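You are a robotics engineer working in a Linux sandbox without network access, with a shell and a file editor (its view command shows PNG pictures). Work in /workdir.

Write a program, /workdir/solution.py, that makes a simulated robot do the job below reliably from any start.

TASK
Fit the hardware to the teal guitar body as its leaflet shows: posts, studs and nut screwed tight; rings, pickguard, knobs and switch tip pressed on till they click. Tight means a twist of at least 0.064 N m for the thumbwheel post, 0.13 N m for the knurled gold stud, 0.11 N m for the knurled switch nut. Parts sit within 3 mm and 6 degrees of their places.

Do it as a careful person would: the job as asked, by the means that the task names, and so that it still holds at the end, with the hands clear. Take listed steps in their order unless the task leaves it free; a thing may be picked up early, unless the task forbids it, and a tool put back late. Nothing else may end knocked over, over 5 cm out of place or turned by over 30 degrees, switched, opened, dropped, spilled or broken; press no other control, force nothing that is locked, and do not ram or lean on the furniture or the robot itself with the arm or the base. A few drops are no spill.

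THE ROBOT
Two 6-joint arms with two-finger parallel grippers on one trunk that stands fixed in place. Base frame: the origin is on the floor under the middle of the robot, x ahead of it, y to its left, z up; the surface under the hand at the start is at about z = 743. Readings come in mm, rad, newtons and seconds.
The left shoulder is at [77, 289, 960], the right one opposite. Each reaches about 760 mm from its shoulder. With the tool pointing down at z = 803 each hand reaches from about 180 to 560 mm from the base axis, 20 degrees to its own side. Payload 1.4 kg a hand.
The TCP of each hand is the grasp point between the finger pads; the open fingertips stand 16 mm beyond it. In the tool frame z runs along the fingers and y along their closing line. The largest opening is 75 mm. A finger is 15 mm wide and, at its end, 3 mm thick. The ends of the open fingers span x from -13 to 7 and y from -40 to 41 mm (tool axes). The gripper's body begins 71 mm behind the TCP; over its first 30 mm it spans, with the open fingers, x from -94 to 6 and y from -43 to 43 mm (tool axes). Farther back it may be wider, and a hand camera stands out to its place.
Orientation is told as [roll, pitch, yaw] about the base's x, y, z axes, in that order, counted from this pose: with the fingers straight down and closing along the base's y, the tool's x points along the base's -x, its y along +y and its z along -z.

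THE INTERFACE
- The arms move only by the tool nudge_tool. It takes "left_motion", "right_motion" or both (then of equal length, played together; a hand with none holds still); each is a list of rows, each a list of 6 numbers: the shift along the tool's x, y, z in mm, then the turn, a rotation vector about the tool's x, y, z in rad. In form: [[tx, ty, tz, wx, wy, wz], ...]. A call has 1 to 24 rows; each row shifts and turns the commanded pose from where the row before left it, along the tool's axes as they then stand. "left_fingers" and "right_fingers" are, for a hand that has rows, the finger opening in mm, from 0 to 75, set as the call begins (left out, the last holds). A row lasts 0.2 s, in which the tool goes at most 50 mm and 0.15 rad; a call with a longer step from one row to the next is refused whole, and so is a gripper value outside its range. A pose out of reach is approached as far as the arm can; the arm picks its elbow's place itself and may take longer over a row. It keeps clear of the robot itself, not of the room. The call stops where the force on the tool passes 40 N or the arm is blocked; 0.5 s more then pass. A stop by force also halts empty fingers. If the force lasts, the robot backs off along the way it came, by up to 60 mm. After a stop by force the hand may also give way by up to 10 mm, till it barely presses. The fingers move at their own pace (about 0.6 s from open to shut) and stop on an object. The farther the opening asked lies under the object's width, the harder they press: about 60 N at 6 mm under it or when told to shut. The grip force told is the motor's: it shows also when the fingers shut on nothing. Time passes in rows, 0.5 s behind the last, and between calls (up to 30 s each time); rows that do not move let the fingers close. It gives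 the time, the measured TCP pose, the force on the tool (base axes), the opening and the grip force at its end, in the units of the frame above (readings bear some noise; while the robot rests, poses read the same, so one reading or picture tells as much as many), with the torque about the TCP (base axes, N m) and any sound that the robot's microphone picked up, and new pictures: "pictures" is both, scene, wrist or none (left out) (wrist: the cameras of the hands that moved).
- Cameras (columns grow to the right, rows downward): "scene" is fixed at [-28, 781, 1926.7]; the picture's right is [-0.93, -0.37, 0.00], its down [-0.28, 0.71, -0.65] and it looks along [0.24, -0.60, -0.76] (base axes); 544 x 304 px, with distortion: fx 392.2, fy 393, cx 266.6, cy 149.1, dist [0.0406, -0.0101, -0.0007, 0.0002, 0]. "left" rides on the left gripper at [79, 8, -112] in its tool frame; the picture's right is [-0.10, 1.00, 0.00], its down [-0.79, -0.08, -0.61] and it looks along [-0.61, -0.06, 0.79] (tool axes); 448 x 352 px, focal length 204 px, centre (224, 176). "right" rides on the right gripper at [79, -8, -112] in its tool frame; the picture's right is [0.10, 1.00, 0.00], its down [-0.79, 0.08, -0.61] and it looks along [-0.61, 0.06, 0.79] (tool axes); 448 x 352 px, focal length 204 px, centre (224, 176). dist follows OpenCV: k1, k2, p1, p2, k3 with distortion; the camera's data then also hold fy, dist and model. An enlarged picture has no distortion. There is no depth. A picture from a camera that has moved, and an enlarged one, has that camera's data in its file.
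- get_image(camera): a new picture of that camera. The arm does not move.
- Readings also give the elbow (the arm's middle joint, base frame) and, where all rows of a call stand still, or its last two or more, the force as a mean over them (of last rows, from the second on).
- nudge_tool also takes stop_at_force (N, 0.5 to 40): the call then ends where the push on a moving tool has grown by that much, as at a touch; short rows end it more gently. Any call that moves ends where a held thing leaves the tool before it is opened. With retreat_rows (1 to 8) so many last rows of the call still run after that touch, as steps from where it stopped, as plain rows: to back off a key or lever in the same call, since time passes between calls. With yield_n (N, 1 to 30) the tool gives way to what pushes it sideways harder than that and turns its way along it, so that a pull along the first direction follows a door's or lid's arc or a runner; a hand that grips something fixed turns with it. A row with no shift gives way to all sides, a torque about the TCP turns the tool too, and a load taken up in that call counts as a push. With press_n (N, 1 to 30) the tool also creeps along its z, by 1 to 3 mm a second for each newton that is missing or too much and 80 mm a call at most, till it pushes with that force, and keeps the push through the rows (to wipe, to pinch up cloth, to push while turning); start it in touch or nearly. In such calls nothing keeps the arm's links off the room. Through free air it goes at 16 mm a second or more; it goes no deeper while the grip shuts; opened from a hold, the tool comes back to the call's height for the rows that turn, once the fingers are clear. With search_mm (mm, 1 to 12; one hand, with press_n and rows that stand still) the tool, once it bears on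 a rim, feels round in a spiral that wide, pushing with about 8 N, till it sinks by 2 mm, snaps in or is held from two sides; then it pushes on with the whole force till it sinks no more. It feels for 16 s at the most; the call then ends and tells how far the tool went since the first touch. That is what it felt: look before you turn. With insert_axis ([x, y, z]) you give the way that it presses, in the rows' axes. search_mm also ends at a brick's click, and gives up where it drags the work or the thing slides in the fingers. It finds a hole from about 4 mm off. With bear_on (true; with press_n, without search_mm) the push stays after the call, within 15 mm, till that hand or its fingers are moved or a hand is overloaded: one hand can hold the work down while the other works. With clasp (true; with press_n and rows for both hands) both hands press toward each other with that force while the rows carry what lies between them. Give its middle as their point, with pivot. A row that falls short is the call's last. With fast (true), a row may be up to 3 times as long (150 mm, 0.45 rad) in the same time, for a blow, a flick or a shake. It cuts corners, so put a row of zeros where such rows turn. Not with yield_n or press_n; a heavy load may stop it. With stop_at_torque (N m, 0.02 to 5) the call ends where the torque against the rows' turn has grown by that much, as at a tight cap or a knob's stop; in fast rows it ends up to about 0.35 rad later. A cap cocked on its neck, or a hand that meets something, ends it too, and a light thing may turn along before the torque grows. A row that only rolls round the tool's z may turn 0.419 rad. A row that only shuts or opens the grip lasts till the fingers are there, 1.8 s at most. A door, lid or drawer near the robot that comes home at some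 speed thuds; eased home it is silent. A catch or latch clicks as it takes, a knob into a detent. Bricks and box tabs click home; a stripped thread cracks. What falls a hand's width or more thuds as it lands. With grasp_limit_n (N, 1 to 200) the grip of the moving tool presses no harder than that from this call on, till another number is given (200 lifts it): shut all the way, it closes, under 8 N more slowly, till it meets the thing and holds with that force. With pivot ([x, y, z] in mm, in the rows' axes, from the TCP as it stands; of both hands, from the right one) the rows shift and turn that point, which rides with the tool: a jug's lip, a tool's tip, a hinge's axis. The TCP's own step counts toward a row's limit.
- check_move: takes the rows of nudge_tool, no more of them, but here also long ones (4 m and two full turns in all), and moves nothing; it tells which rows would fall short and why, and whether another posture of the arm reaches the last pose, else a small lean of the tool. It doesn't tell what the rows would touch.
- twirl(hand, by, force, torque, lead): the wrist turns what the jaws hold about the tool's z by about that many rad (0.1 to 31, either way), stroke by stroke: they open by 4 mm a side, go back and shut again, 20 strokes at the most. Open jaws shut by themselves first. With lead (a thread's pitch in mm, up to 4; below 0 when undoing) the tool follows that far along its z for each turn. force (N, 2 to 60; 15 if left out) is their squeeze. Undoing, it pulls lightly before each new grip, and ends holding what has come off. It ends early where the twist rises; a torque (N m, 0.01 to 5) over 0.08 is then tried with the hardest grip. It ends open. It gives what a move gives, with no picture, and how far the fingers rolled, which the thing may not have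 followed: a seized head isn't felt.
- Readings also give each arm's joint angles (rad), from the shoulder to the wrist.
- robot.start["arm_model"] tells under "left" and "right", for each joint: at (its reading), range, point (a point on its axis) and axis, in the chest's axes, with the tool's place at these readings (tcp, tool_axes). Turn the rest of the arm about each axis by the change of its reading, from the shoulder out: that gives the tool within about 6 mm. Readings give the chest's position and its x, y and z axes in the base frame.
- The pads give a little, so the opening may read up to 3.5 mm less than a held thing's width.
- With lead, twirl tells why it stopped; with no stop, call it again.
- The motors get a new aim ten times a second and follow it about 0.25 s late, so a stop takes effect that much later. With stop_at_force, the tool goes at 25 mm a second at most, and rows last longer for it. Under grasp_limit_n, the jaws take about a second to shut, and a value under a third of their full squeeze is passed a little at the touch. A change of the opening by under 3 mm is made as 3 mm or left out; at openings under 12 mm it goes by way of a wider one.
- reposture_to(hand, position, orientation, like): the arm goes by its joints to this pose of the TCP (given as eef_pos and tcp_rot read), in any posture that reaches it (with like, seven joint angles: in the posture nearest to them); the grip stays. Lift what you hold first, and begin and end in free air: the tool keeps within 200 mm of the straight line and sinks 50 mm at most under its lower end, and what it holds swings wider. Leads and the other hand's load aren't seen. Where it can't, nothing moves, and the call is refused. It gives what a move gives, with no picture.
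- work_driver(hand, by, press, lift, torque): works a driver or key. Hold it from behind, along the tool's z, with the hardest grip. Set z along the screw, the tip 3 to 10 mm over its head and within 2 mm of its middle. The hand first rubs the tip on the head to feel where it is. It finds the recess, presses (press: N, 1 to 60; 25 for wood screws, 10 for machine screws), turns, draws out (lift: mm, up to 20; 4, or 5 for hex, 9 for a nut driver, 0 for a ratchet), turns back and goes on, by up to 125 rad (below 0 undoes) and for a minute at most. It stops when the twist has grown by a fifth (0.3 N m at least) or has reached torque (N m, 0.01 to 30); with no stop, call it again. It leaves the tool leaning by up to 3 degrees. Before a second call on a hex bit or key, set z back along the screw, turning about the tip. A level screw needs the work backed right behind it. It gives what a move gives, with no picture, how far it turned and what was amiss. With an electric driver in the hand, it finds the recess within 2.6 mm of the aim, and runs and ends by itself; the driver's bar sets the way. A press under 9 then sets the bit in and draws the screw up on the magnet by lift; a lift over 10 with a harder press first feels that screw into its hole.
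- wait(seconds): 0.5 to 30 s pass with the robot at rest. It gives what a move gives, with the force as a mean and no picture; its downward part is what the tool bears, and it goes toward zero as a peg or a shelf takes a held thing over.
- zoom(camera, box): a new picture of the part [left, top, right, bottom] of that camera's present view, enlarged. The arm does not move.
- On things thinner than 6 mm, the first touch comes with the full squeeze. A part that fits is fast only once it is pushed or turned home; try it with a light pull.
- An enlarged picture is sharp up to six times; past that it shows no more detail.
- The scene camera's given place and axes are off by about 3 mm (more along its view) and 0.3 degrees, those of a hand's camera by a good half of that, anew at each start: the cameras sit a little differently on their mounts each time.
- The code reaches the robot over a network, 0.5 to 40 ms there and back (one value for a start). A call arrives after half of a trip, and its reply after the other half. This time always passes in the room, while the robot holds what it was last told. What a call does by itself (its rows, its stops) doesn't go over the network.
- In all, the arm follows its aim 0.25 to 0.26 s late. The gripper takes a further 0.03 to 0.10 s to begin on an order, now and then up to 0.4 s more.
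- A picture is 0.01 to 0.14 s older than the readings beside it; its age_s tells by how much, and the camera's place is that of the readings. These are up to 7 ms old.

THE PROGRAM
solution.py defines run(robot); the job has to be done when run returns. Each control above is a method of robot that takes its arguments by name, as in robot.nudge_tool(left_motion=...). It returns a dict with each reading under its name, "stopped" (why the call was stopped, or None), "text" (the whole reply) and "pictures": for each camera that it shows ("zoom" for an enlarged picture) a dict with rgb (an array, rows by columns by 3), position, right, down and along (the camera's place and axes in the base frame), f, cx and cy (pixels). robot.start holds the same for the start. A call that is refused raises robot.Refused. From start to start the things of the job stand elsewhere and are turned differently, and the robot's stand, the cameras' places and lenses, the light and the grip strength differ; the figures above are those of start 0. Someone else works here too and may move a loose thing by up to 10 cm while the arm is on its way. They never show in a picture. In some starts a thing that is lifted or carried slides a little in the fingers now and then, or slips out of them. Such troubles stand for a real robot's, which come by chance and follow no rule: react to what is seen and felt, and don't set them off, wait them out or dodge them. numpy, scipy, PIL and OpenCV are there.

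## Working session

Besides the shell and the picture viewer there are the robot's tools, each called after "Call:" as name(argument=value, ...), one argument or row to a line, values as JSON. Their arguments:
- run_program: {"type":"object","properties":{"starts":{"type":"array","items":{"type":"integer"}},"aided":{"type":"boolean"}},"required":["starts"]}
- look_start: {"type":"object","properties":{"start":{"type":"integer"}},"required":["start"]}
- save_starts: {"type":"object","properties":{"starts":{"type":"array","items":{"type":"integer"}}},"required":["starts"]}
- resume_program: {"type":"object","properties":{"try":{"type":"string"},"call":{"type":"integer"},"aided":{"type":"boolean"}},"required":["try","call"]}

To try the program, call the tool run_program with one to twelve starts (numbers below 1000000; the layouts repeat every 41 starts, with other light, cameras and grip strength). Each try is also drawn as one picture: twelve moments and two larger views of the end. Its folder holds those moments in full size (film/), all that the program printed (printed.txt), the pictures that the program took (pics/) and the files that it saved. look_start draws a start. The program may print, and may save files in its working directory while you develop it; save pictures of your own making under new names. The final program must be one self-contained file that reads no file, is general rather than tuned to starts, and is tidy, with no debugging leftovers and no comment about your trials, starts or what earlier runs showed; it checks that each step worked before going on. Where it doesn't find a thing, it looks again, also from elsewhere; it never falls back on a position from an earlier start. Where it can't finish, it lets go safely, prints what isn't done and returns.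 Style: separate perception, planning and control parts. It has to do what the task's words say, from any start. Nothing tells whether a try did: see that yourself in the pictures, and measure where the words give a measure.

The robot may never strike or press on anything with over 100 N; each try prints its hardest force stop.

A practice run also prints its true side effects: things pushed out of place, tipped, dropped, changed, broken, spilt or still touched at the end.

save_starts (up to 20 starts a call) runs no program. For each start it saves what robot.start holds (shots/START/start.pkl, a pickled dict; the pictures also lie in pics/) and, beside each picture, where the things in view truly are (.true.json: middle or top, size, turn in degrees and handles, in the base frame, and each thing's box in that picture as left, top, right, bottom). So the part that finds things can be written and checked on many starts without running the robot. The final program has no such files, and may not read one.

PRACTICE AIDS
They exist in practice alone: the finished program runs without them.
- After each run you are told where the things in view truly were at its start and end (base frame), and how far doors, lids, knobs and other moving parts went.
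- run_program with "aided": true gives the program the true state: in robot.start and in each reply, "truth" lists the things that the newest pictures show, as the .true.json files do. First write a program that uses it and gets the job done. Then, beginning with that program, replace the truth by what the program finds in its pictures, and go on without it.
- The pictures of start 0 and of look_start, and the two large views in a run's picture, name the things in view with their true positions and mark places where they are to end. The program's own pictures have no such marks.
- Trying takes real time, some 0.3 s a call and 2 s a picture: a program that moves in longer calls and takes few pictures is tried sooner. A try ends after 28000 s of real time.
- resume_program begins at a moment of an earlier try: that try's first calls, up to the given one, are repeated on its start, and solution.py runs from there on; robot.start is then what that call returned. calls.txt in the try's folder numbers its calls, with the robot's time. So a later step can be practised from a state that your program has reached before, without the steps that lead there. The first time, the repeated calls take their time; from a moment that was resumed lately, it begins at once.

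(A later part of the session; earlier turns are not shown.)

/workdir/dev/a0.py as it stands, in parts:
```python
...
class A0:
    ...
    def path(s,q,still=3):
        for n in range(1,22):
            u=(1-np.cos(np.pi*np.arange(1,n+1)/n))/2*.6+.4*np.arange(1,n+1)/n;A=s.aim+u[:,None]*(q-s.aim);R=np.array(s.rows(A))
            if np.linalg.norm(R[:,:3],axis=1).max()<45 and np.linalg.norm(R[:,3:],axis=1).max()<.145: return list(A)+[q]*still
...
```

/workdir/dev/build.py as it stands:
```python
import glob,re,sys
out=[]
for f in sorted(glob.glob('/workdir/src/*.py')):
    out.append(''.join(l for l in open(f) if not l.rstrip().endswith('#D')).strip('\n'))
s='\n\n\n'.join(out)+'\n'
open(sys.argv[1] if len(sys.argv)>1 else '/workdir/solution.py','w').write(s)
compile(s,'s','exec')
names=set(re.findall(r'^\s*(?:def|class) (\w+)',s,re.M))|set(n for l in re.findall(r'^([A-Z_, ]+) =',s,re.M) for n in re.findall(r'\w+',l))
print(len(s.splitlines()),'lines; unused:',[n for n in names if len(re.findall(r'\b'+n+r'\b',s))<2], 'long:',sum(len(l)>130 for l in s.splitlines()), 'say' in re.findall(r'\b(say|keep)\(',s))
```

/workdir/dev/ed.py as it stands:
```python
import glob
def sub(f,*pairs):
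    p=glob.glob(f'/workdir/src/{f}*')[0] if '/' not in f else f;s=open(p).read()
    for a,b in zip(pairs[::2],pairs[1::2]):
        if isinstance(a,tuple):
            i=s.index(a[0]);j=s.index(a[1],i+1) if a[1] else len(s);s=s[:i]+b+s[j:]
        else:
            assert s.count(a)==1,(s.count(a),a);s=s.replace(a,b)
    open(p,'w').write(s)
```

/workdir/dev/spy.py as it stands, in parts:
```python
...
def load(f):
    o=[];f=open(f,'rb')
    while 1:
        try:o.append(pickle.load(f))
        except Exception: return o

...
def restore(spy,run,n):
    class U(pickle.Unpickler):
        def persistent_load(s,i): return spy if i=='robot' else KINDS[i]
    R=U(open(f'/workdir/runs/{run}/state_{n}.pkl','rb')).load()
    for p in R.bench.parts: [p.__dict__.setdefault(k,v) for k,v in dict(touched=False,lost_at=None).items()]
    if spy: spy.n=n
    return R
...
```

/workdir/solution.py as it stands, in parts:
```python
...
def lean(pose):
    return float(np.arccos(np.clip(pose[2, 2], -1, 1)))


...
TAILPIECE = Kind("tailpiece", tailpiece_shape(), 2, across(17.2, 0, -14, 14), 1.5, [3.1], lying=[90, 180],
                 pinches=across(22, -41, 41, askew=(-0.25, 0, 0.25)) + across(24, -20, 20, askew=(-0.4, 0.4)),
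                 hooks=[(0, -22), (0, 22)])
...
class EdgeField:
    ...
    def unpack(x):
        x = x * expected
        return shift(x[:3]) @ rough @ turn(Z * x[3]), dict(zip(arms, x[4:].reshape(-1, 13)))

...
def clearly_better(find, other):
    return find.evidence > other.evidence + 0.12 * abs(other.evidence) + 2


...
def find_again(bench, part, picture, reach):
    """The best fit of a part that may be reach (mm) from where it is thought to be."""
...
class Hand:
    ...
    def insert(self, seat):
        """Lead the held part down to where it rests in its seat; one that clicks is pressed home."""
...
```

```bash
cd /workdir && cat > dev/e155.py <<'EOF'
import sys; sys.path.insert(0,'/workdir/dev')
from ed import sub
sub('37','''def best_attitude(''','''def on_its_back(find, other):
    """From above, a tailpiece on its back looks much like an upright one, so that it need not fit clearly better."""
    return find.kind is TAILPIECE and lean(find.pose) > 2.5 and find.support > 0.7 and find.evidence > 0.82 * other.evidence


def best_attitude(''',
'''    for rival in (max(others, key=lambda each: each.evidence, default=usual), find):
        usual = rival if clearly_better(rival, usual) else usual
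    return usual
''','''    closest = max(find, usual, *others, key=lambda each: each.support)
    for rival in (max(others, key=lambda each: each.evidence, default=usual), find):
        usual = rival if clearly_better(rival, usual) else usual
    return closest if on_its_back(closest, usual) else usual
''')
EOF
python dev/e155.py; cat > dev/d155.py <<'EOF'
import sys; sys.path.insert(0,'/workdir/dev')
from spy import *
lib.say=lambda *a:None
for d in sorted(glob.glob('runs/04[789]_*')):
    run=d.split('/')[1];ns=[int(f.split('_')[-1][:-4]) for f in glob.glob(d+'/state_*.pkl')]
    if not ns: continue
    F=restore(None,run,min(ns));b=F.bench;t=next(p for p in b.parts if p.kind is TAILPIECE)
    tilt={};cur=0
    for n,name,kw,dt,r in load(d+'/calls.pkl'):
        for x in r.get('truth') or []:
            if 'tailpiece' in x['name']: cur=x['tilt']
        tilt[n]=cur
    out=[]
    for p in load(d+'/pics.pkl'):
        if p['tag']=='part' and p['kind']=='tailpiece' and p['reach']>6:
            t.pose=p['guess'];f=find_again(b,t,unpack(p['pic']),p['reach']);out.append((p['n'],tilt.get(p['n']),round(np.degrees(lean(f.pose))),round(float(f.merit),2)))
    if out: print(run,out)
EOF
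time python dev/d155.py; python dev/build.py /workdir/solution_v050.py; cp solution_v050.py solution.py; cp -r src src_bak_050; python -m pyflakes solution.py
```

```text
048_start127 [(144, 0, 1, 0.86)]
048_start168 [(144, 0, 1, 0.86), (162, 0, 1, 0.61), (167, 0, 1, 0.83)]
048_start209 [(142, 0, 179, 0.17), (154, 0, 179, 0.2), (168, 0, 1, 0.85)]
048_start250 [(144, 0, 0, 0.86)]
048_start332 [(144, 0, 0, 0.87)]
048_start86 [(142, 0, 0, 0.85)]
049_start127 [(144, 0, 0, 0.87), (168, 169, 92, 0.25), (182, 169, 171, 0.79), (185, 169, 169, 0.75), (189, 169, 170, 0.78), (207, 180, 175, 0.72), (210, 180, 179, 0.75), (214, 180, 179, 0.77), (232, 180, 179, 0.76)]
049_start168 [(144, 0, 0, 0.86)]
049_start209 [(142, 0, 1, 0.85)]
049_start250 [(144, 0, 1, 0.87)]
049_start332 [(144, 0, 0, 0.87)]
049_start86 [(144, 0, 0, 0.86)]
2965 lines; unused: ['__call__'] long: 6 False
real	0m9.904s
user	0m9.597s
sys	0m0.232s
python3.13: No module named pyflakes
```

Call:
run_program(
  starts=[411,417,414,423,429,434,436,439,441,444,446,449],
)

```text
start 411: the program ran to its end; ended at 2208 s after 1923 calls; force stops 0; side effects: none; picture: runs/050_start411/film.png
truly, at the start (base frame, mm): cream humbucker middle [285.0, -396.0, 751.0], turned -24.0 degrees; silver humbucker middle [223.0, -523.0, 751.0], turned -93.0 degrees; black humbucker middle [209.0, -427.0, 751.0], turned 23.0 degrees; saddle bridge middle [438.0, 449.0, 746.0], turned -37.0 degrees; gold tailpiece middle [509.0, 235.0, 747.0], turned -4.0 degrees; round switch plate middle [331.0, -551.0, 741.0], turned 112.0 degrees; thumbwheel post middle [574.0, 322.0, 755.0], turned -165.0 degrees; knurled gold stud middle [556.0, 190.0, 753.0], turned 143.0 degrees; knurled gold stud middle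 [200.0, 314.0, 753.0], turned -143.0 degrees; pickup ring middle [383.0, -381.0, 744.0], turned -89.0 degrees; pickup ring middle [336.0, -484.0, 744.0], turned -80.0 degrees; pickup ring middle [620.0, -440.0, 744.0], turned -59.0 degrees; cream pickguard middle [483.0, -435.0, 755.0], turned -92.0 degrees; amber volume knob middle [493.0, 350.0, 748.0], turned -143.0 degrees; amber volume knob middle [229.0, 249.0, 748.0], turned 37.0 degrees; black tone knob middle [237.0, 366.0, 748.0], turned 84.0 degrees
truly, at the end (base frame, mm): cream humbucker middle [370.0, -181.0, 784.0], turned -90.0 degrees; silver humbucker middle [370.0, -125.0, 784.0], turned -90.0 degrees; black humbucker middle [370.0, -69.0, 784.0], turned 90.0 degrees; saddle bridge middle [370.0, -23.0, 800.0], turned -90.0 degrees; gold tailpiece middle [369.0, 25.0, 792.0], turned -91.0 degrees; round switch plate middle [454.0, -241.0, 786.0], turned 43.0 degrees; thumbwheel post middle [407.0, -23.0, 791.0], turned 144.0 degrees; thumbwheel post middle [333.0, -23.0, 791.0], turned 141.0 degrees; knurled gold stud middle [329.0, 25.0, 788.0], turned 34.0 degrees; knurled gold stud middle [411.0, 25.0, 788.0], turned 0.0 degrees; pickup ring middle [370.0, -69.0, 789.0], turned -90.0 degrees; pickup ring middle [370.0, -125.0, 789.0], turned -90.0 degrees; pickup ring middle [371.0, -181.0, 789.0], turned -90.0 degrees; cream pickguard middle [299.0, -155.0, 793.0], turned -90.0 degrees; amber volume knob middle [244.0, -5.0, 796.0], turned -51.0 degrees; amber volume knob middle [272.0, -51.0, 796.0], turned 68.0 degrees
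Trying again: a pose is out of the left arm's reach.
Trying again: the fingers do not get round the bridge.
Trying again: the switch plate sticks on its way down.
All the hardware is fitted.

start 417: the program ran to its end; ended at 2403 s after 2053 calls; force stops 0; side effects: none; picture: runs/050_start417/film.png
truly, at the start (base frame, mm): cream humbucker middle [368.0, -649.0, 751.0], turned 54.0 degrees; silver humbucker middle [376.0, -468.0, 751.0], turned 115.0 degrees; black humbucker middle [369.0, -568.0, 751.0], turned -103.0 degrees; saddle bridge middle [427.0, 316.0, 746.0], turned 32.0 degrees; gold tailpiece middle [557.0, 256.0, 747.0], turned -172.0 degrees; round switch plate middle [548.0, -509.0, 746.0], turned 15.0 degrees; thumbwheel post middle [634.0, 127.0, 755.0], turned 164.0 degrees; thumbwheel post middle [388.0, 60.0, 755.0], turned -113.0 degrees; knurled gold stud middle [422.0, 203.0, 753.0], turned 24.0 degrees; knurled gold stud middle [557.0, 67.0, 753.0], turned 87.0 degrees; pickup ring middle [475.0, -472.0, 744.0], turned -90.0 degrees; pickup ring middle [490.0, -557.0, 744.0], turned 88.0 degrees; pickup ring middle [474.0, -630.0, 744.0], turned -98.0 degrees; cream pickguard middle [586.0, -515.0, 755.0], turned -90.0 degrees; amber volume knob middle [413.0, 158.0, 748.0], turned 172.0 degrees; amber volume knob middle [625.0, 59.0, 748.0], turned 38.0 degrees
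truly, at the end (base frame, mm): cream humbucker middle [470.0, -282.0, 784.0], turned 90.0 degrees; silver humbucker middle [469.0, -226.0, 784.0], turned 90.0 degrees; black humbucker middle [469.0, -170.0, 784.0], turned -90.0 degrees; saddle bridge middle [469.0, -124.0, 800.0], turned -90.0 degrees; gold tailpiece middle [469.0, -76.0, 792.0], turned -90.0 degrees; round switch plate middle [553.0, -342.0, 786.0], turned 101.0 degrees; thumbwheel post middle [433.0, -124.0, 791.0], turned -2.0 degrees; thumbwheel post middle [507.0, -124.0, 791.0], turned 53.0 degrees; knurled gold stud middle [511.0, -76.0, 788.0], turned 31.0 degrees; knurled gold stud middle [429.0, -76.0, 788.0], turned 64.0 degrees; pickup ring middle [470.0, -170.0, 789.0], turned -90.0 degrees; pickup ring middle [470.0, -226.0, 789.0], turned 90.0 degrees; pickup ring middle [470.0, -282.0, 789.0], turned -90.0 degrees; cream pickguard middle [398.0, -256.0, 793.0], turned -90.0 degrees; amber volume knob middle [372.0, -152.0, 796.0], turned 158.0 degrees; amber volume knob middle [344.0, -106.0, 796.0], turned -155.0 degrees
Trying again: the thumbwheel post is not where it was.
All the hardware is fitted.

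start 414: the program ran to its end; ended at 2192 s after 1964 calls; force stops 0; side effects: none; picture: runs/050_start414/film.png
truly, at the start (base frame, mm): cream humbucker middle [276.0, -596.0, 751.0], turned -176.0 degrees; silver humbucker middle [275.0, -392.0, 751.0], turned 87.0 degrees; black humbucker middle [299.0, -502.0, 751.0], turned -56.0 degrees; saddle bridge middle [320.0, 284.0, 746.0], turned 73.0 degrees; gold tailpiece middle [558.0, 189.0, 747.0], turned 101.0 degrees; round switch plate middle [646.0, -556.0, 741.0], turned 149.0 degrees; thumbwheel post middle [604.0, 105.0, 755.0], turned 96.0 degrees; thumbwheel post middle [478.0, 159.0, 755.0], turned 27.0 degrees; knurled gold stud middle [392.0, 362.0, 753.0], turned 88.0 degrees; knurled gold stud middle [334.0, 201.0, 753.0], turned 66.0 degrees; pickup ring middle [428.0, -428.0, 744.0], turned -97.0 degrees; pickup ring middle [433.0, -511.0, 744.0], turned -85.0 degrees; pickup ring middle [394.0, -587.0, 744.0], turned 101.0 degrees; cream pickguard middle [545.0, -467.0, 755.0], turned -90.0 degrees; amber volume knob middle [759.0, 118.0, 748.0], turned -143.0 degrees; amber volume knob middle [524.0, 301.0, 748.0], turned -159.0 degrees
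truly, at the end (base frame, mm): cream humbucker middle [419.0, -232.0, 784.0], turned -90.0 degrees; silver humbucker middle [419.0, -176.0, 784.0], turned 90.0 degrees; black humbucker middle [419.0, -120.0, 784.0], turned -90.0 degrees; saddle bridge middle [420.0, -73.0, 800.0], turned 90.0 degrees; gold tailpiece middle [419.0, -26.0, 792.0], turned 89.0 degrees; round switch plate middle [504.0, -292.0, 786.0], turned 63.0 degrees; thumbwheel post middle [457.0, -74.0, 791.0], turned 93.0 degrees; thumbwheel post middle [383.0, -74.0, 791.0], turned -127.0 degrees; knurled gold stud middle [461.0, -26.0, 788.0], turned 74.0 degrees; knurled gold stud middle [379.0, -26.0, 788.0], turned 75.0 degrees; pickup ring middle [420.0, -120.0, 789.0], turned -90.0 degrees; pickup ring middle [420.0, -176.0, 789.0], turned -90.0 degrees; pickup ring middle [420.0, -232.0, 789.0], turned 90.0 degrees; cream pickguard middle [348.0, -206.0, 793.0], turned -90.0 degrees; amber volume knob middle [294.0, -56.0, 796.0], turned -98.0 degrees; amber volume knob middle [322.0, -102.0, 796.0], turned -39.0 degrees
Trying again: the thumbwheel post is not where it was.
Trying again: the right arm: stopped in row 4 (right hand): the held thing left the tool; the commanded pose is now the measured one.
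All the hardware is fitted.

start 423: the program ran to its end; ended at 2018 s after 1780 calls; force stops 0; side effects: none; picture: runs/050_start423/film.png
truly, at the start (base frame, mm): cream humbucker middle [684.0, -343.0, 751.0], turned -154.0 degrees; silver humbucker middle [272.0, -403.0, 751.0], turned -123.0 degrees; black humbucker middle [230.0, -523.0, 751.0], turned 151.0 degrees; saddle bridge middle [478.0, 215.0, 746.0], turned -37.0 degrees; gold tailpiece middle [585.0, 198.0, 747.0], turned 95.0 degrees; round switch plate middle [540.0, -382.0, 741.0], turned -53.0 degrees; thumbwheel post middle [381.0, 392.0, 755.0], turned 88.0 degrees; thumbwheel post middle [558.0, 304.0, 755.0], turned -63.0 degrees; knurled gold stud middle [484.0, 366.0, 753.0], turned 39.0 degrees; pickup ring middle [381.0, -372.0, 744.0], turned -102.0 degrees; pickup ring middle [375.0, -446.0, 744.0], turned -90.0 degrees; pickup ring middle [415.0, -537.0, 744.0], turned 38.0 degrees; cream pickguard middle [485.0, -415.0, 755.0], turned -91.0 degrees; amber volume knob middle [490.0, 302.0, 748.0], turned -67.0 degrees; amber volume knob middle [259.0, 395.0, 748.0], turned 119.0 degrees; black tone knob middle [564.0, 245.0, 748.0], turned -18.0 degrees
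truly, at the end (base frame, mm): cream humbucker middle [370.0, -182.0, 784.0], turned -90.0 degrees; silver humbucker middle [370.0, -126.0, 784.0], turned -90.0 degrees; black humbucker middle [370.0, -70.0, 784.0], turned 90.0 degrees; saddle bridge middle [370.0, -23.0, 800.0], turned -90.0 degrees; gold tailpiece middle [369.0, 24.0, 792.0], turned -91.0 degrees; round switch plate middle [454.0, -241.0, 786.0], turned -69.0 degrees; thumbwheel post middle [333.0, -24.0, 791.0], turned -35.0 degrees; thumbwheel post middle [407.0, -24.0, 791.0], turned 105.0 degrees; knurled gold stud middle [411.0, 24.0, 788.0], turned -16.0 degrees; knurled gold stud middle [329.0, 24.0, 788.0], turned 156.0 degrees; pickup ring middle [370.0, -70.0, 789.0], turned -90.0 degrees; pickup ring middle [370.0, -126.0, 789.0], turned -90.0 degrees; pickup ring middle [370.0, -182.0, 789.0], turned 90.0 degrees; cream pickguard middle [298.0, -156.0, 793.0], turned -90.0 degrees; amber volume knob middle [272.0, -52.0, 796.0], turned -84.0 degrees; amber volume knob middle [244.0, -6.0, 796.0], turned -136.0 degrees
Trying again: the gold stud is not where it was.
Trying again: the gold stud is not where it was.
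All the hardware is fitted.

start 429: the program ran to its end; ended at 2142 s after 1866 calls; force stops 0; side effects: none; picture: runs/050_start429/film.png
truly, at the start (base frame, mm): cream humbucker middle [296.0, -617.0, 751.0], turned -31.0 degrees; silver humbucker middle [293.0, -471.0, 751.0], turned -96.0 degrees; black humbucker middle [271.0, -536.0, 751.0], turned -99.0 degrees; saddle bridge middle [552.0, 164.0, 746.0], turned 1.0 degrees; gold tailpiece middle [736.0, 65.0, 747.0], turned 124.0 degrees; round switch plate middle [598.0, -653.0, 741.0], turned -162.0 degrees; thumbwheel post middle [383.0, 236.0, 755.0], turned -75.0 degrees; thumbwheel post middle [458.0, 296.0, 755.0], turned -22.0 degrees; knurled gold stud middle [499.0, 160.0, 753.0], turned -88.0 degrees; knurled gold stud middle [551.0, 274.0, 753.0], turned 72.0 degrees; pickup ring middle [685.0, -575.0, 744.0], turned 120.0 degrees; pickup ring middle [405.0, -502.0, 744.0], turned -135.0 degrees; pickup ring middle [431.0, -628.0, 744.0], turned -114.0 degrees; cream pickguard middle [536.0, -515.0, 755.0], turned -90.0 degrees; amber volume knob middle [690.0, 170.0, 748.0], turned -23.0 degrees; amber volume knob middle [319.0, 312.0, 748.0], turned 108.0 degrees
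truly, at the end (base frame, mm): cream humbucker middle [419.0, -282.0, 784.0], turned -90.0 degrees; silver humbucker middle [420.0, -226.0, 784.0], turned -90.0 degrees; black humbucker middle [420.0, -170.0, 784.0], turned -90.0 degrees; saddle bridge middle [419.0, -124.0, 800.0], turned 90.0 degrees; gold tailpiece middle [419.0, -76.0, 792.0], turned 90.0 degrees; round switch plate middle [503.0, -342.0, 786.0], turned 113.0 degrees; thumbwheel post middle [457.0, -124.0, 791.0], turned -104.0 degrees; thumbwheel post middle [383.0, -124.0, 791.0], turned -66.0 degrees; knurled gold stud middle [379.0, -76.0, 788.0], turned -82.0 degrees; knurled gold stud middle [461.0, -76.0, 788.0], turned 77.0 degrees; pickup ring middle [420.0, -282.0, 789.0], turned -90.0 degrees; pickup ring middle [420.0, -170.0, 789.0], turned -90.0 degrees; pickup ring middle [420.0, -226.0, 789.0], turned -90.0 degrees; cream pickguard middle [348.0, -256.0, 793.0], turned -90.0 degrees; amber volume knob middle [294.0, -106.0, 796.0], turned -68.0 degrees; amber volume knob middle [322.0, -152.0, 796.0], turned 47.0 degrees
All the hardware is fitted.

start 434: the program ran to its end; ended at 2103 s after 1795 calls; force stops 0; side effects: none; picture: runs/050_start434/film.png
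truly, at the start (base frame, mm): cream humbucker middle [214.0, -673.0, 751.0], turned -114.0 degrees; silver humbucker middle [273.0, -522.0, 751.0], turned -102.0 degrees; black humbucker middle [262.0, -586.0, 751.0], turned -82.0 degrees; saddle bridge middle [585.0, 106.0, 746.0], turned -91.0 degrees; gold tailpiece middle [510.0, 212.0, 747.0], turned -6.0 degrees; round switch plate middle [373.0, -514.0, 749.0], turned -7.0 degrees; thumbwheel post middle [501.0, 23.0, 755.0], turned 54.0 degrees; thumbwheel post middle [299.0, 246.0, 755.0], turned 3.0 degrees; knurled gold stud middle [224.0, 29.0, 753.0], turned 113.0 degrees; knurled gold stud middle [273.0, 145.0, 753.0], turned -153.0 degrees; pickup ring middle [634.0, -515.0, 744.0], turned -152.0 degrees; pickup ring middle [376.0, -556.0, 744.0], turned 174.0 degrees; pickup ring middle [348.0, -660.0, 744.0], turned 105.0 degrees; cream pickguard middle [486.0, -560.0, 755.0], turned -91.0 degrees; amber volume knob middle [320.0, 96.0, 748.0], turned 139.0 degrees; amber volume knob middle [490.0, 119.0, 748.0], turned 6.0 degrees
truly, at the end (base frame, mm): cream humbucker middle [369.0, -332.0, 784.0], turned -90.0 degrees; silver humbucker middle [371.0, -276.0, 784.0], turned -90.0 degrees; black humbucker middle [370.0, -220.0, 784.0], turned -90.0 degrees; saddle bridge middle [369.0, -174.0, 800.0], turned 90.0 degrees; gold tailpiece middle [369.0, -125.0, 792.0], turned 90.0 degrees; round switch plate middle [454.0, -392.0, 786.0], turned 5.0 degrees; thumbwheel post middle [407.0, -174.0, 791.0], turned 20.0 degrees; thumbwheel post middle [333.0, -174.0, 791.0], turned -43.0 degrees; knurled gold stud middle [329.0, -126.0, 788.0], turned 83.0 degrees; knurled gold stud middle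 [411.0, -126.0, 788.0], turned -156.0 degrees; pickup ring middle [370.0, -220.0, 789.0], turned -90.0 degrees; pickup ring middle [370.0, -332.0, 789.0], turned -90.0 degrees; pickup ring middle [370.0, -276.0, 789.0], turned 90.0 degrees; cream pickguard middle [298.0, -306.0, 793.0], turned -90.0 degrees; amber volume knob middle [272.0, -202.0, 796.0], turned -162.0 degrees; amber volume knob middle [244.0, -156.0, 796.0], turned -42.0 degrees
Trying again: the right arm: stopped in row 14 (right hand): the arm was blocked; the commanded pose is now the measured one.
Trying again: the switch tip is not where it was.
All the hardware is fitted.

start 436: the program ran to its end; ended at 2096 s after 1778 calls; force stops 0; side effects: none; picture: runs/050_start436/film.png
truly, at the start (base frame, mm): cream humbucker middle [601.0, -405.0, 751.0], turned -67.0 degrees; silver humbucker middle [221.0, -553.0, 751.0], turned -150.0 degrees; black humbucker middle [227.0, -467.0, 751.0], turned 65.0 degrees; saddle bridge middle [572.0, 372.0, 746.0], turned -32.0 degrees; gold tailpiece middle [547.0, 194.0, 747.0], turned -13.0 degrees; round switch plate middle [449.0, -455.0, 746.0], turned -60.0 degrees; thumbwheel post middle [321.0, 320.0, 755.0], turned 108.0 degrees; thumbwheel post middle [240.0, 316.0, 755.0], turned -76.0 degrees; knurled gold stud middle [346.0, 254.0, 753.0], turned 59.0 degrees; knurled gold stud middle [463.0, 227.0, 753.0], turned 42.0 degrees; pickup ring middle [706.0, -400.0, 744.0], turned 93.0 degrees; pickup ring middle [387.0, -429.0, 744.0], turned -156.0 degrees; pickup ring middle [275.0, -373.0, 744.0], turned -107.0 degrees; cream pickguard middle [486.0, -415.0, 755.0], turned -90.0 degrees; amber volume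 knob middle [493.0, 323.0, 748.0], turned 101.0 degrees; amber volume knob middle [337.0, 422.0, 748.0], turned -60.0 degrees
truly, at the end (base frame, mm): cream humbucker middle [370.0, -182.0, 784.0], turned -90.0 degrees; silver humbucker middle [370.0, -126.0, 784.0], turned -90.0 degrees; black humbucker middle [370.0, -70.0, 784.0], turned 90.0 degrees; saddle bridge middle [371.0, -23.0, 800.0], turned -90.0 degrees; gold tailpiece middle [369.0, 24.0, 792.0], turned 89.0 degrees; round switch plate middle [454.0, -242.0, 786.0], turned -147.0 degrees; thumbwheel post middle [407.0, -24.0, 791.0], turned 29.0 degrees; thumbwheel post middle [333.0, -24.0, 791.0], turned -90.0 degrees; knurled gold stud middle [329.0, 24.0, 788.0], turned 66.0 degrees; knurled gold stud middle [411.0, 24.0, 788.0], turned 47.0 degrees; pickup ring middle [370.0, -182.0, 789.0], turned 90.0 degrees; pickup ring middle [370.0, -126.0, 789.0], turned -90.0 degrees; pickup ring middle [370.0, -70.0, 789.0], turned -90.0 degrees; cream pickguard middle [298.0, -156.0, 793.0], turned -90.0 degrees; amber volume knob middle [272.0, -52.0, 796.0], turned -80.0 degrees; amber volume knob middle [244.0, -6.0, 796.0], turned 120.0 degrees
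Trying again: the right arm: stopped in row 5 (right hand): the held thing left the tool; the commanded pose is now the measured one.
Trying again: the right arm: stopped in row 5 (right hand): the held thing left the tool; the commanded pose is now the measured one.
Trying again: the left arm: stopped in row 4 (left hand): the held thing left the tool; the commanded pose is now the measured one.
All the hardware is fitted.

start 439: the program ran to its end; ended at 2634 s after 2236 calls; force stops 0; side effects: none; picture: runs/050_start439/film.png
truly, at the start (base frame, mm): cream humbucker middle [325.0, -577.0, 751.0], turned 149.0 degrees; silver humbucker middle [326.0, -427.0, 751.0], turned -94.0 degrees; black humbucker middle [414.0, -473.0, 751.0], turned -94.0 degrees; saddle bridge middle [676.0, 127.0, 746.0], turned 178.0 degrees; gold tailpiece middle [603.0, 173.0, 747.0], turned 9.0 degrees; round switch plate middle [536.0, -623.0, 741.0], turned -65.0 degrees; thumbwheel post middle [677.0, 297.0, 755.0], turned -84.0 degrees; thumbwheel post middle [356.0, 261.0, 755.0], turned -109.0 degrees; knurled gold stud middle [344.0, 348.0, 753.0], turned -4.0 degrees; knurled gold stud middle [386.0, 144.0, 753.0], turned 129.0 degrees; pickup ring middle [518.0, -444.0, 744.0], turned -170.0 degrees; pickup ring middle [427.0, -569.0, 744.0], turned -64.0 degrees; cream pickguard middle [586.0, -465.0, 755.0], turned -90.0 degrees; amber volume knob middle [390.0, 369.0, 748.0], turned 63.0 degrees; amber volume knob middle [628.0, 327.0, 748.0], turned 177.0 degrees; black tone knob middle [446.0, 129.0, 748.0], turned -73.0 degrees
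truly, at the end (base frame, mm): cream humbucker middle [469.0, -231.0, 784.0], turned 90.0 degrees; silver humbucker middle [470.0, -176.0, 784.0], turned -90.0 degrees; black humbucker middle [470.0, -119.0, 784.0], turned -90.0 degrees; saddle bridge middle [470.0, -73.0, 800.0], turned 90.0 degrees; gold tailpiece middle [469.0, -26.0, 792.0], turned 89.0 degrees; round switch plate middle [554.0, -292.0, 786.0], turned 153.0 degrees; thumbwheel post middle [433.0, -74.0, 791.0], turned -162.0 degrees; thumbwheel post middle [507.0, -74.0, 791.0], turned -23.0 degrees; knurled gold stud middle [511.0, -26.0, 788.0], turned 21.0 degrees; knurled gold stud middle [429.0, -26.0, 788.0], turned -171.0 degrees; pickup ring middle [470.0, -232.0, 789.0], turned 90.0 degrees; pickup ring middle [470.0, -120.0, 789.0], turned -90.0 degrees; pickup ring middle [470.0, -176.0, 789.0], turned -90.0 degrees; cream pickguard middle [398.0, -206.0, 793.0], turned -90.0 degrees; amber volume knob middle [372.0, -102.0, 796.0], turned -40.0 degrees; amber volume knob middle [344.0, -56.0, 796.0], turned 147.0 degrees
Trying again: the thumbwheel post cannot be put there as it is held.
Trying again: the fingers do not get round the tailpiece.
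Trying again: the fingers do not get round the tailpiece.
Trying again: the gold stud is not where it was.
All the hardware is fitted.

start 441: the program ran to its end; ended at 3684 s after 3032 calls; force stops 0; side effects: none; picture: runs/050_start441/film.png
truly, at the start (base frame, mm): cream humbucker middle [261.0, -577.0, 751.0], turned 90.0 degrees; silver humbucker middle [299.0, -515.0, 751.0], turned -76.0 degrees; black humbucker middle [664.0, -660.0, 751.0], turned 174.0 degrees; saddle bridge middle [502.0, 99.0, 746.0], turned -172.0 degrees; gold tailpiece middle [618.0, 38.0, 747.0], turned -79.0 degrees; round switch plate middle [332.0, -650.0, 749.0], turned 115.0 degrees; thumbwheel post middle [607.0, 98.0, 755.0], turned -8.0 degrees; thumbwheel post middle [733.0, 30.0, 755.0], turned 135.0 degrees; knurled gold stud middle [576.0, 179.0, 753.0], turned -5.0 degrees; knurled gold stud middle [547.0, 223.0, 753.0], turned -86.0 degrees; pickup ring middle [443.0, -529.0, 744.0], turned -106.0 degrees; pickup ring middle [671.0, -554.0, 744.0], turned 145.0 degrees; pickup ring middle [304.0, -681.0, 744.0], turned -67.0 degrees; cream pickguard middle [547.0, -584.0, 755.0], turned -90.0 degrees; amber volume knob middle [338.0, 35.0, 748.0], turned 167.0 degrees; amber volume knob middle [368.0, 143.0, 748.0], turned -9.0 degrees
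truly, at the end (base frame, mm): cream humbucker middle [419.0, -332.0, 784.0], turned 90.0 degrees; silver humbucker middle [419.0, -276.0, 784.0], turned -90.0 degrees; black humbucker middle [419.0, -220.0, 784.0], turned -90.0 degrees; saddle bridge middle [420.0, -174.0, 800.0], turned 90.0 degrees; gold tailpiece middle [419.0, -126.0, 792.0], turned -90.0 degrees; round switch plate middle [503.0, -391.0, 786.0], turned 144.0 degrees; thumbwheel post middle [457.0, -174.0, 791.0], turned 41.0 degrees; thumbwheel post middle [383.0, -174.0, 791.0], turned -102.0 degrees; knurled gold stud middle [379.0, -126.0, 788.0], turned -12.0 degrees; knurled gold stud middle [461.0, -126.0, 788.0], turned -60.0 degrees; pickup ring middle [420.0, -220.0, 789.0], turned -90.0 degrees; pickup ring middle [420.0, -276.0, 789.0], turned -90.0 degrees; pickup ring middle [420.0, -332.0, 789.0], turned -90.0 degrees; cream pickguard middle [348.0, -306.0, 793.0], turned -90.0 degrees; amber volume knob middle [322.0, -202.0, 796.0], turned 2.0 degrees; amber volume knob middle [294.0, -156.0, 796.0], turned -38.0 degrees
Trying again: the thumbwheel post is not where it was.
Trying again: the thumbwheel post is not where it was.
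Trying again: the thumbwheel post does not get to its place.
Trying again: the thumbwheel post does not get to its place.
Trying again: the hand has no room at the thumbwheel post.
All the hardware is fitted.

start 444: the program ran to its end; ended at 2282 s after 2036 calls; force stops 0; side effects: none; picture: runs/050_start444/film.png
truly, at the start (base frame, mm): cream humbucker middle [389.0, -580.0, 751.0], turned -158.0 degrees; silver humbucker middle [457.0, -440.0, 751.0], turned -162.0 degrees; black humbucker middle [336.0, -466.0, 751.0], turned -121.0 degrees; saddle bridge middle [726.0, 292.0, 746.0], turned 78.0 degrees; gold tailpiece middle [520.0, 367.0, 747.0], turned 136.0 degrees; round switch plate middle [495.0, -542.0, 741.0], turned 71.0 degrees; thumbwheel post middle [312.0, 225.0, 755.0], turned 19.0 degrees; knurled gold stud middle [388.0, 180.0, 753.0], turned -23.0 degrees; knurled gold stud middle [568.0, 114.0, 753.0], turned 59.0 degrees; pickup ring middle [531.0, -444.0, 744.0], turned 179.0 degrees; pickup ring middle [690.0, -568.0, 744.0], turned 126.0 degrees; pickup ring middle [775.0, -446.0, 744.0], turned -95.0 degrees; cream pickguard middle [586.0, -465.0, 755.0], turned -90.0 degrees; amber volume knob middle [391.0, 134.0, 748.0], turned -143.0 degrees; amber volume knob middle [322.0, 313.0, 748.0], turned -16.0 degrees; black tone knob middle [340.0, 126.0, 748.0], turned -75.0 degrees
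truly, at the end (base frame, mm): cream humbucker middle [470.0, -231.0, 784.0], turned -90.0 degrees; silver humbucker middle [469.0, -176.0, 784.0], turned -90.0 degrees; black humbucker middle [469.0, -119.0, 784.0], turned -90.0 degrees; saddle bridge middle [470.0, -73.0, 800.0], turned 90.0 degrees; gold tailpiece middle [468.0, -26.0, 792.0], turned 89.0 degrees; round switch plate middle [553.0, -291.0, 786.0], turned 133.0 degrees; thumbwheel post middle [432.0, -74.0, 791.0], turned 122.0 degrees; thumbwheel post middle [506.0, -74.0, 791.0], turned 146.0 degrees; knurled gold stud middle [510.0, -26.0, 788.0], turned -109.0 degrees; knurled gold stud middle [428.0, -26.0, 788.0], turned 22.0 degrees; pickup ring middle [469.0, -120.0, 789.0], turned -90.0 degrees; pickup ring middle [470.0, -232.0, 789.0], turned -90.0 degrees; pickup ring middle [470.0, -176.0, 789.0], turned -90.0 degrees; cream pickguard middle [398.0, -206.0, 793.0], turned -90.0 degrees; amber volume knob middle [371.0, -102.0, 796.0], turned -25.0 degrees; amber volume knob middle [343.0, -56.0, 796.0], turned 100.0 degrees
Trying again: the gold stud is not where it was.
All the hardware is fitted.

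start 446: the program ran to its end; ended at 1923 s after 1729 calls; force stops 0; side effects: none; picture: runs/050_start446/film.png
truly, at the start (base frame, mm): cream humbucker middle [292.0, -321.0, 751.0], turned 101.0 degrees; silver humbucker middle [444.0, -387.0, 751.0], turned 109.0 degrees; black humbucker middle [348.0, -415.0, 751.0], turned 67.0 degrees; saddle bridge middle [507.0, 270.0, 746.0], turned -4.0 degrees; gold tailpiece middle [560.0, 318.0, 747.0], turned 12.0 degrees; round switch plate middle [443.0, -480.0, 741.0], turned 35.0 degrees; thumbwheel post middle [435.0, 449.0, 755.0], turned -28.0 degrees; thumbwheel post middle [238.0, 262.0, 755.0], turned -64.0 degrees; knurled gold stud middle [358.0, 342.0, 753.0], turned 170.0 degrees; knurled gold stud middle [410.0, 302.0, 753.0], turned -83.0 degrees; pickup ring middle [409.0, -317.0, 744.0], turned -87.0 degrees; pickup ring middle [446.0, -482.0, 746.0], turned -39.0 degrees; pickup ring middle [630.0, -350.0, 744.0], turned -150.0 degrees; cream pickguard middle [536.0, -365.0, 755.0], turned -90.0 degrees; amber volume knob middle [318.0, 275.0, 748.0], turned -29.0 degrees; amber volume knob middle [393.0, 226.0, 748.0], turned -77.0 degrees
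truly, at the end (base frame, mm): cream humbucker middle [420.0, -131.0, 784.0], turned 90.0 degrees; silver humbucker middle [420.0, -75.0, 784.0], turned 90.0 degrees; black humbucker middle [420.0, -20.0, 784.0], turned 90.0 degrees; saddle bridge middle [421.0, 26.0, 800.0], turned 90.0 degrees; gold tailpiece middle [419.0, 75.0, 792.0], turned -90.0 degrees; round switch plate middle [504.0, -191.0, 786.0], turned -12.0 degrees; thumbwheel post middle [383.0, 26.0, 791.0], turned 76.0 degrees; thumbwheel post middle [457.0, 27.0, 791.0], turned -38.0 degrees; knurled gold stud middle [461.0, 75.0, 788.0], turned -170.0 degrees; knurled gold stud middle [379.0, 74.0, 788.0], turned -54.0 degrees; pickup ring middle [420.0, -20.0, 789.0], turned -90.0 degrees; pickup ring middle [420.0, -131.0, 789.0], turned -90.0 degrees; pickup ring middle [420.0, -76.0, 789.0], turned -90.0 degrees; cream pickguard middle [348.0, -106.0, 793.0], turned -90.0 degrees; amber volume knob middle [294.0, 44.0, 796.0], turned 73.0 degrees; amber volume knob middle [322.0, -2.0, 796.0], turned -33.0 degrees
Trying again: the cream humbucker is not where it was.
All the hardware is fitted.

start 449: the program ran to its end; ended at 2144 s after 1883 calls; force stops 0; side effects: none; picture: runs/050_start449/film.png
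truly, at the start (base frame, mm): cream humbucker middle [348.0, -580.0, 751.0], turned 72.0 degrees; silver humbucker middle [371.0, -414.0, 751.0], turned -53.0 degrees; black humbucker middle [348.0, -488.0, 751.0], turned -87.0 degrees; saddle bridge middle [730.0, 187.0, 746.0], turned -73.0 degrees; gold tailpiece middle [450.0, 358.0, 747.0], turned 86.0 degrees; round switch plate middle [594.0, -488.0, 758.0], turned 46.0 degrees; thumbwheel post middle [566.0, 223.0, 755.0], turned -61.0 degrees; thumbwheel post middle [357.0, 215.0, 755.0], turned 129.0 degrees; knurled gold stud middle [388.0, 274.0, 753.0], turned -7.0 degrees; knurled gold stud middle [430.0, 209.0, 753.0], turned -25.0 degrees; pickup ring middle [479.0, -417.0, 744.0], turned -83.0 degrees; pickup ring middle [714.0, -548.0, 744.0], turned -75.0 degrees; pickup ring middle [473.0, -523.0, 744.0], turned -160.0 degrees; cream pickguard middle [582.0, -482.0, 755.0], turned -92.0 degrees; amber volume knob middle [629.0, 313.0, 748.0], turned -91.0 degrees; amber volume knob middle [586.0, 157.0, 748.0], turned -58.0 degrees
truly, at the end (base frame, mm): cream humbucker middle [469.0, -232.0, 784.0], turned 90.0 degrees; silver humbucker middle [469.0, -176.0, 784.0], turned -90.0 degrees; black humbucker middle [469.0, -120.0, 784.0], turned -90.0 degrees; saddle bridge middle [470.0, -73.0, 800.0], turned -90.0 degrees; gold tailpiece middle [469.0, -26.0, 792.0], turned 90.0 degrees; round switch plate middle [553.0, -292.0, 786.0], turned 81.0 degrees; thumbwheel post middle [507.0, -74.0, 791.0], turned -30.0 degrees; thumbwheel post middle [433.0, -74.0, 791.0], turned 106.0 degrees; knurled gold stud middle [511.0, -26.0, 788.0], turned -2.0 degrees; knurled gold stud middle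 [429.0, -26.0, 788.0], turned -29.0 degrees; pickup ring middle [470.0, -120.0, 789.0], turned -90.0 degrees; pickup ring middle [470.0, -232.0, 789.0], turned -90.0 degrees; pickup ring middle [470.0, -176.0, 789.0], turned -90.0 degrees; cream pickguard middle [398.0, -206.0, 793.0], turned -90.0 degrees; amber volume knob middle [344.0, -56.0, 796.0], turned 59.0 degrees; amber volume knob middle [372.0, -102.0, 796.0], turned 33.0 degrees
All the hardware is fitted.
```

```bash
cd /workdir; cat dev/finals.py; ls runs/050_start411 runs/050_start411/film; ls runs/050_start411/pics | tail -6; ls runs/050_start411/pics | wc -l; tail -5 runs/050_start411/calls.txt | cut -c1-300; grep -c -i -E "click|snap" runs/050_start*/calls.txt
```

```text
import re,glob,sys,numpy as np,collections
R=collections.defaultdict(list)
for f in sorted(glob.glob('/workdir/runs/*/notes.txt')):
    if int(f.split('/')[3][:3])<int(sys.argv[1]): continue
    k=None;last=None
    for l in open(f):
        if '=====' in l: k=l.split('=====')[1].strip().split(' ',1)[1];last=None
        m=re.search(r'\]  at \[([^\]]*)\]',l)
        if m: last=np.array(m[1].split(),float)
        if 'FAILED' in l or 'CRASH' in l: last=None
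        if 'CHECKPOINT done' in l and last is not None: R[k].append(last)
for k,v in R.items():
    v=np.array(v);print(k,len(v),'min',v.min(0).round(1).tolist(),'max',v.max(0).round(1).tolist())
runs/050_start411:
calls.txt
film
film.png
pics
printed.txt
solution.py

runs/050_start411/film:
00_0s.png
01_54s.png
02_100s.png
03_214s.png
04_337s.png
05_516s.png
06_790s.png
07_978s.png
08_1207s.png
09_1490s.png
10_1836s.png
11_2208s.png
993_zoom.json
993_zoom.png
996_zoom.json
996_zoom.png
999_zoom.json
999_zoom.png
1538
1919 2202.5 s nudge_tool
1920 2202.5 s zoom
1921 2202.6 s zoom
1922 2207.7 s nudge_tool
1923 2208.5 s reposture_to
runs/050_start411/calls.txt:0
runs/050_start414/calls.txt:0
runs/050_start417/calls.txt:0
runs/050_start423/calls.txt:0
runs/050_start429/calls.txt:0
runs/050_start434/calls.txt:0
runs/050_start436/calls.txt:0
runs/050_start439/calls.txt:0
runs/050_start441/calls.txt:0
runs/050_start444/calls.txt:0
runs/050_start446/calls.txt:0
runs/050_start449/calls.txt:0
```

```bash
cd /workdir && python - <<'EOF'
import cv2,glob,numpy as np
S=[411,417,414,423,429,434,436,439,441,444,446,449]
im=cv2.imread('runs/050_start411/film.png');print(im.shape, cv2.imread(sorted(glob.glob('runs/050_start411/film/*'))[-1]).shape)
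A=[];B=[]
for s in S:
    P=sorted(glob.glob(f'runs/050_start{s}/pics/*.png'),key=lambda f:int(f.split('/')[-1].split('_')[0]))
    t=cv2.resize(cv2.imread(P[-2])[::-1,::-1].copy(),(380,298));cv2.putText(t,str(s),(6,24),0,.8,(0,0,255),2);A.append(t)
    f=cv2.imread(f'runs/050_start{s}/film.png');h=int(f.shape[1]/2*304/544)+20
    t=f[-h:].copy();cv2.putText(t,str(s),(6,50),0,1,(0,0,255),2);B.append(t)
cv2.imwrite('v/end050_switch.png',np.vstack([np.hstack(A[i:i+4]) for i in (0,4,8)]))
for k in range(3): cv2.imwrite(f'v/end050_{k}.png',np.vstack(B[4*k:4*k+4]))
print(B[0].shape)
EOF
cmp solution.py runs/050_start411/solution.py && cmp solution.py solution_v050.py && echo "solution.py is the tested file"; grep -c -i -E "truth|debug|pickle|say\(|keep\(|#D" solution.py
```

```text
(1000, 1280, 3) (400, 640, 3)
(377, 1280, 3)
solution.py is the tested file
0
```

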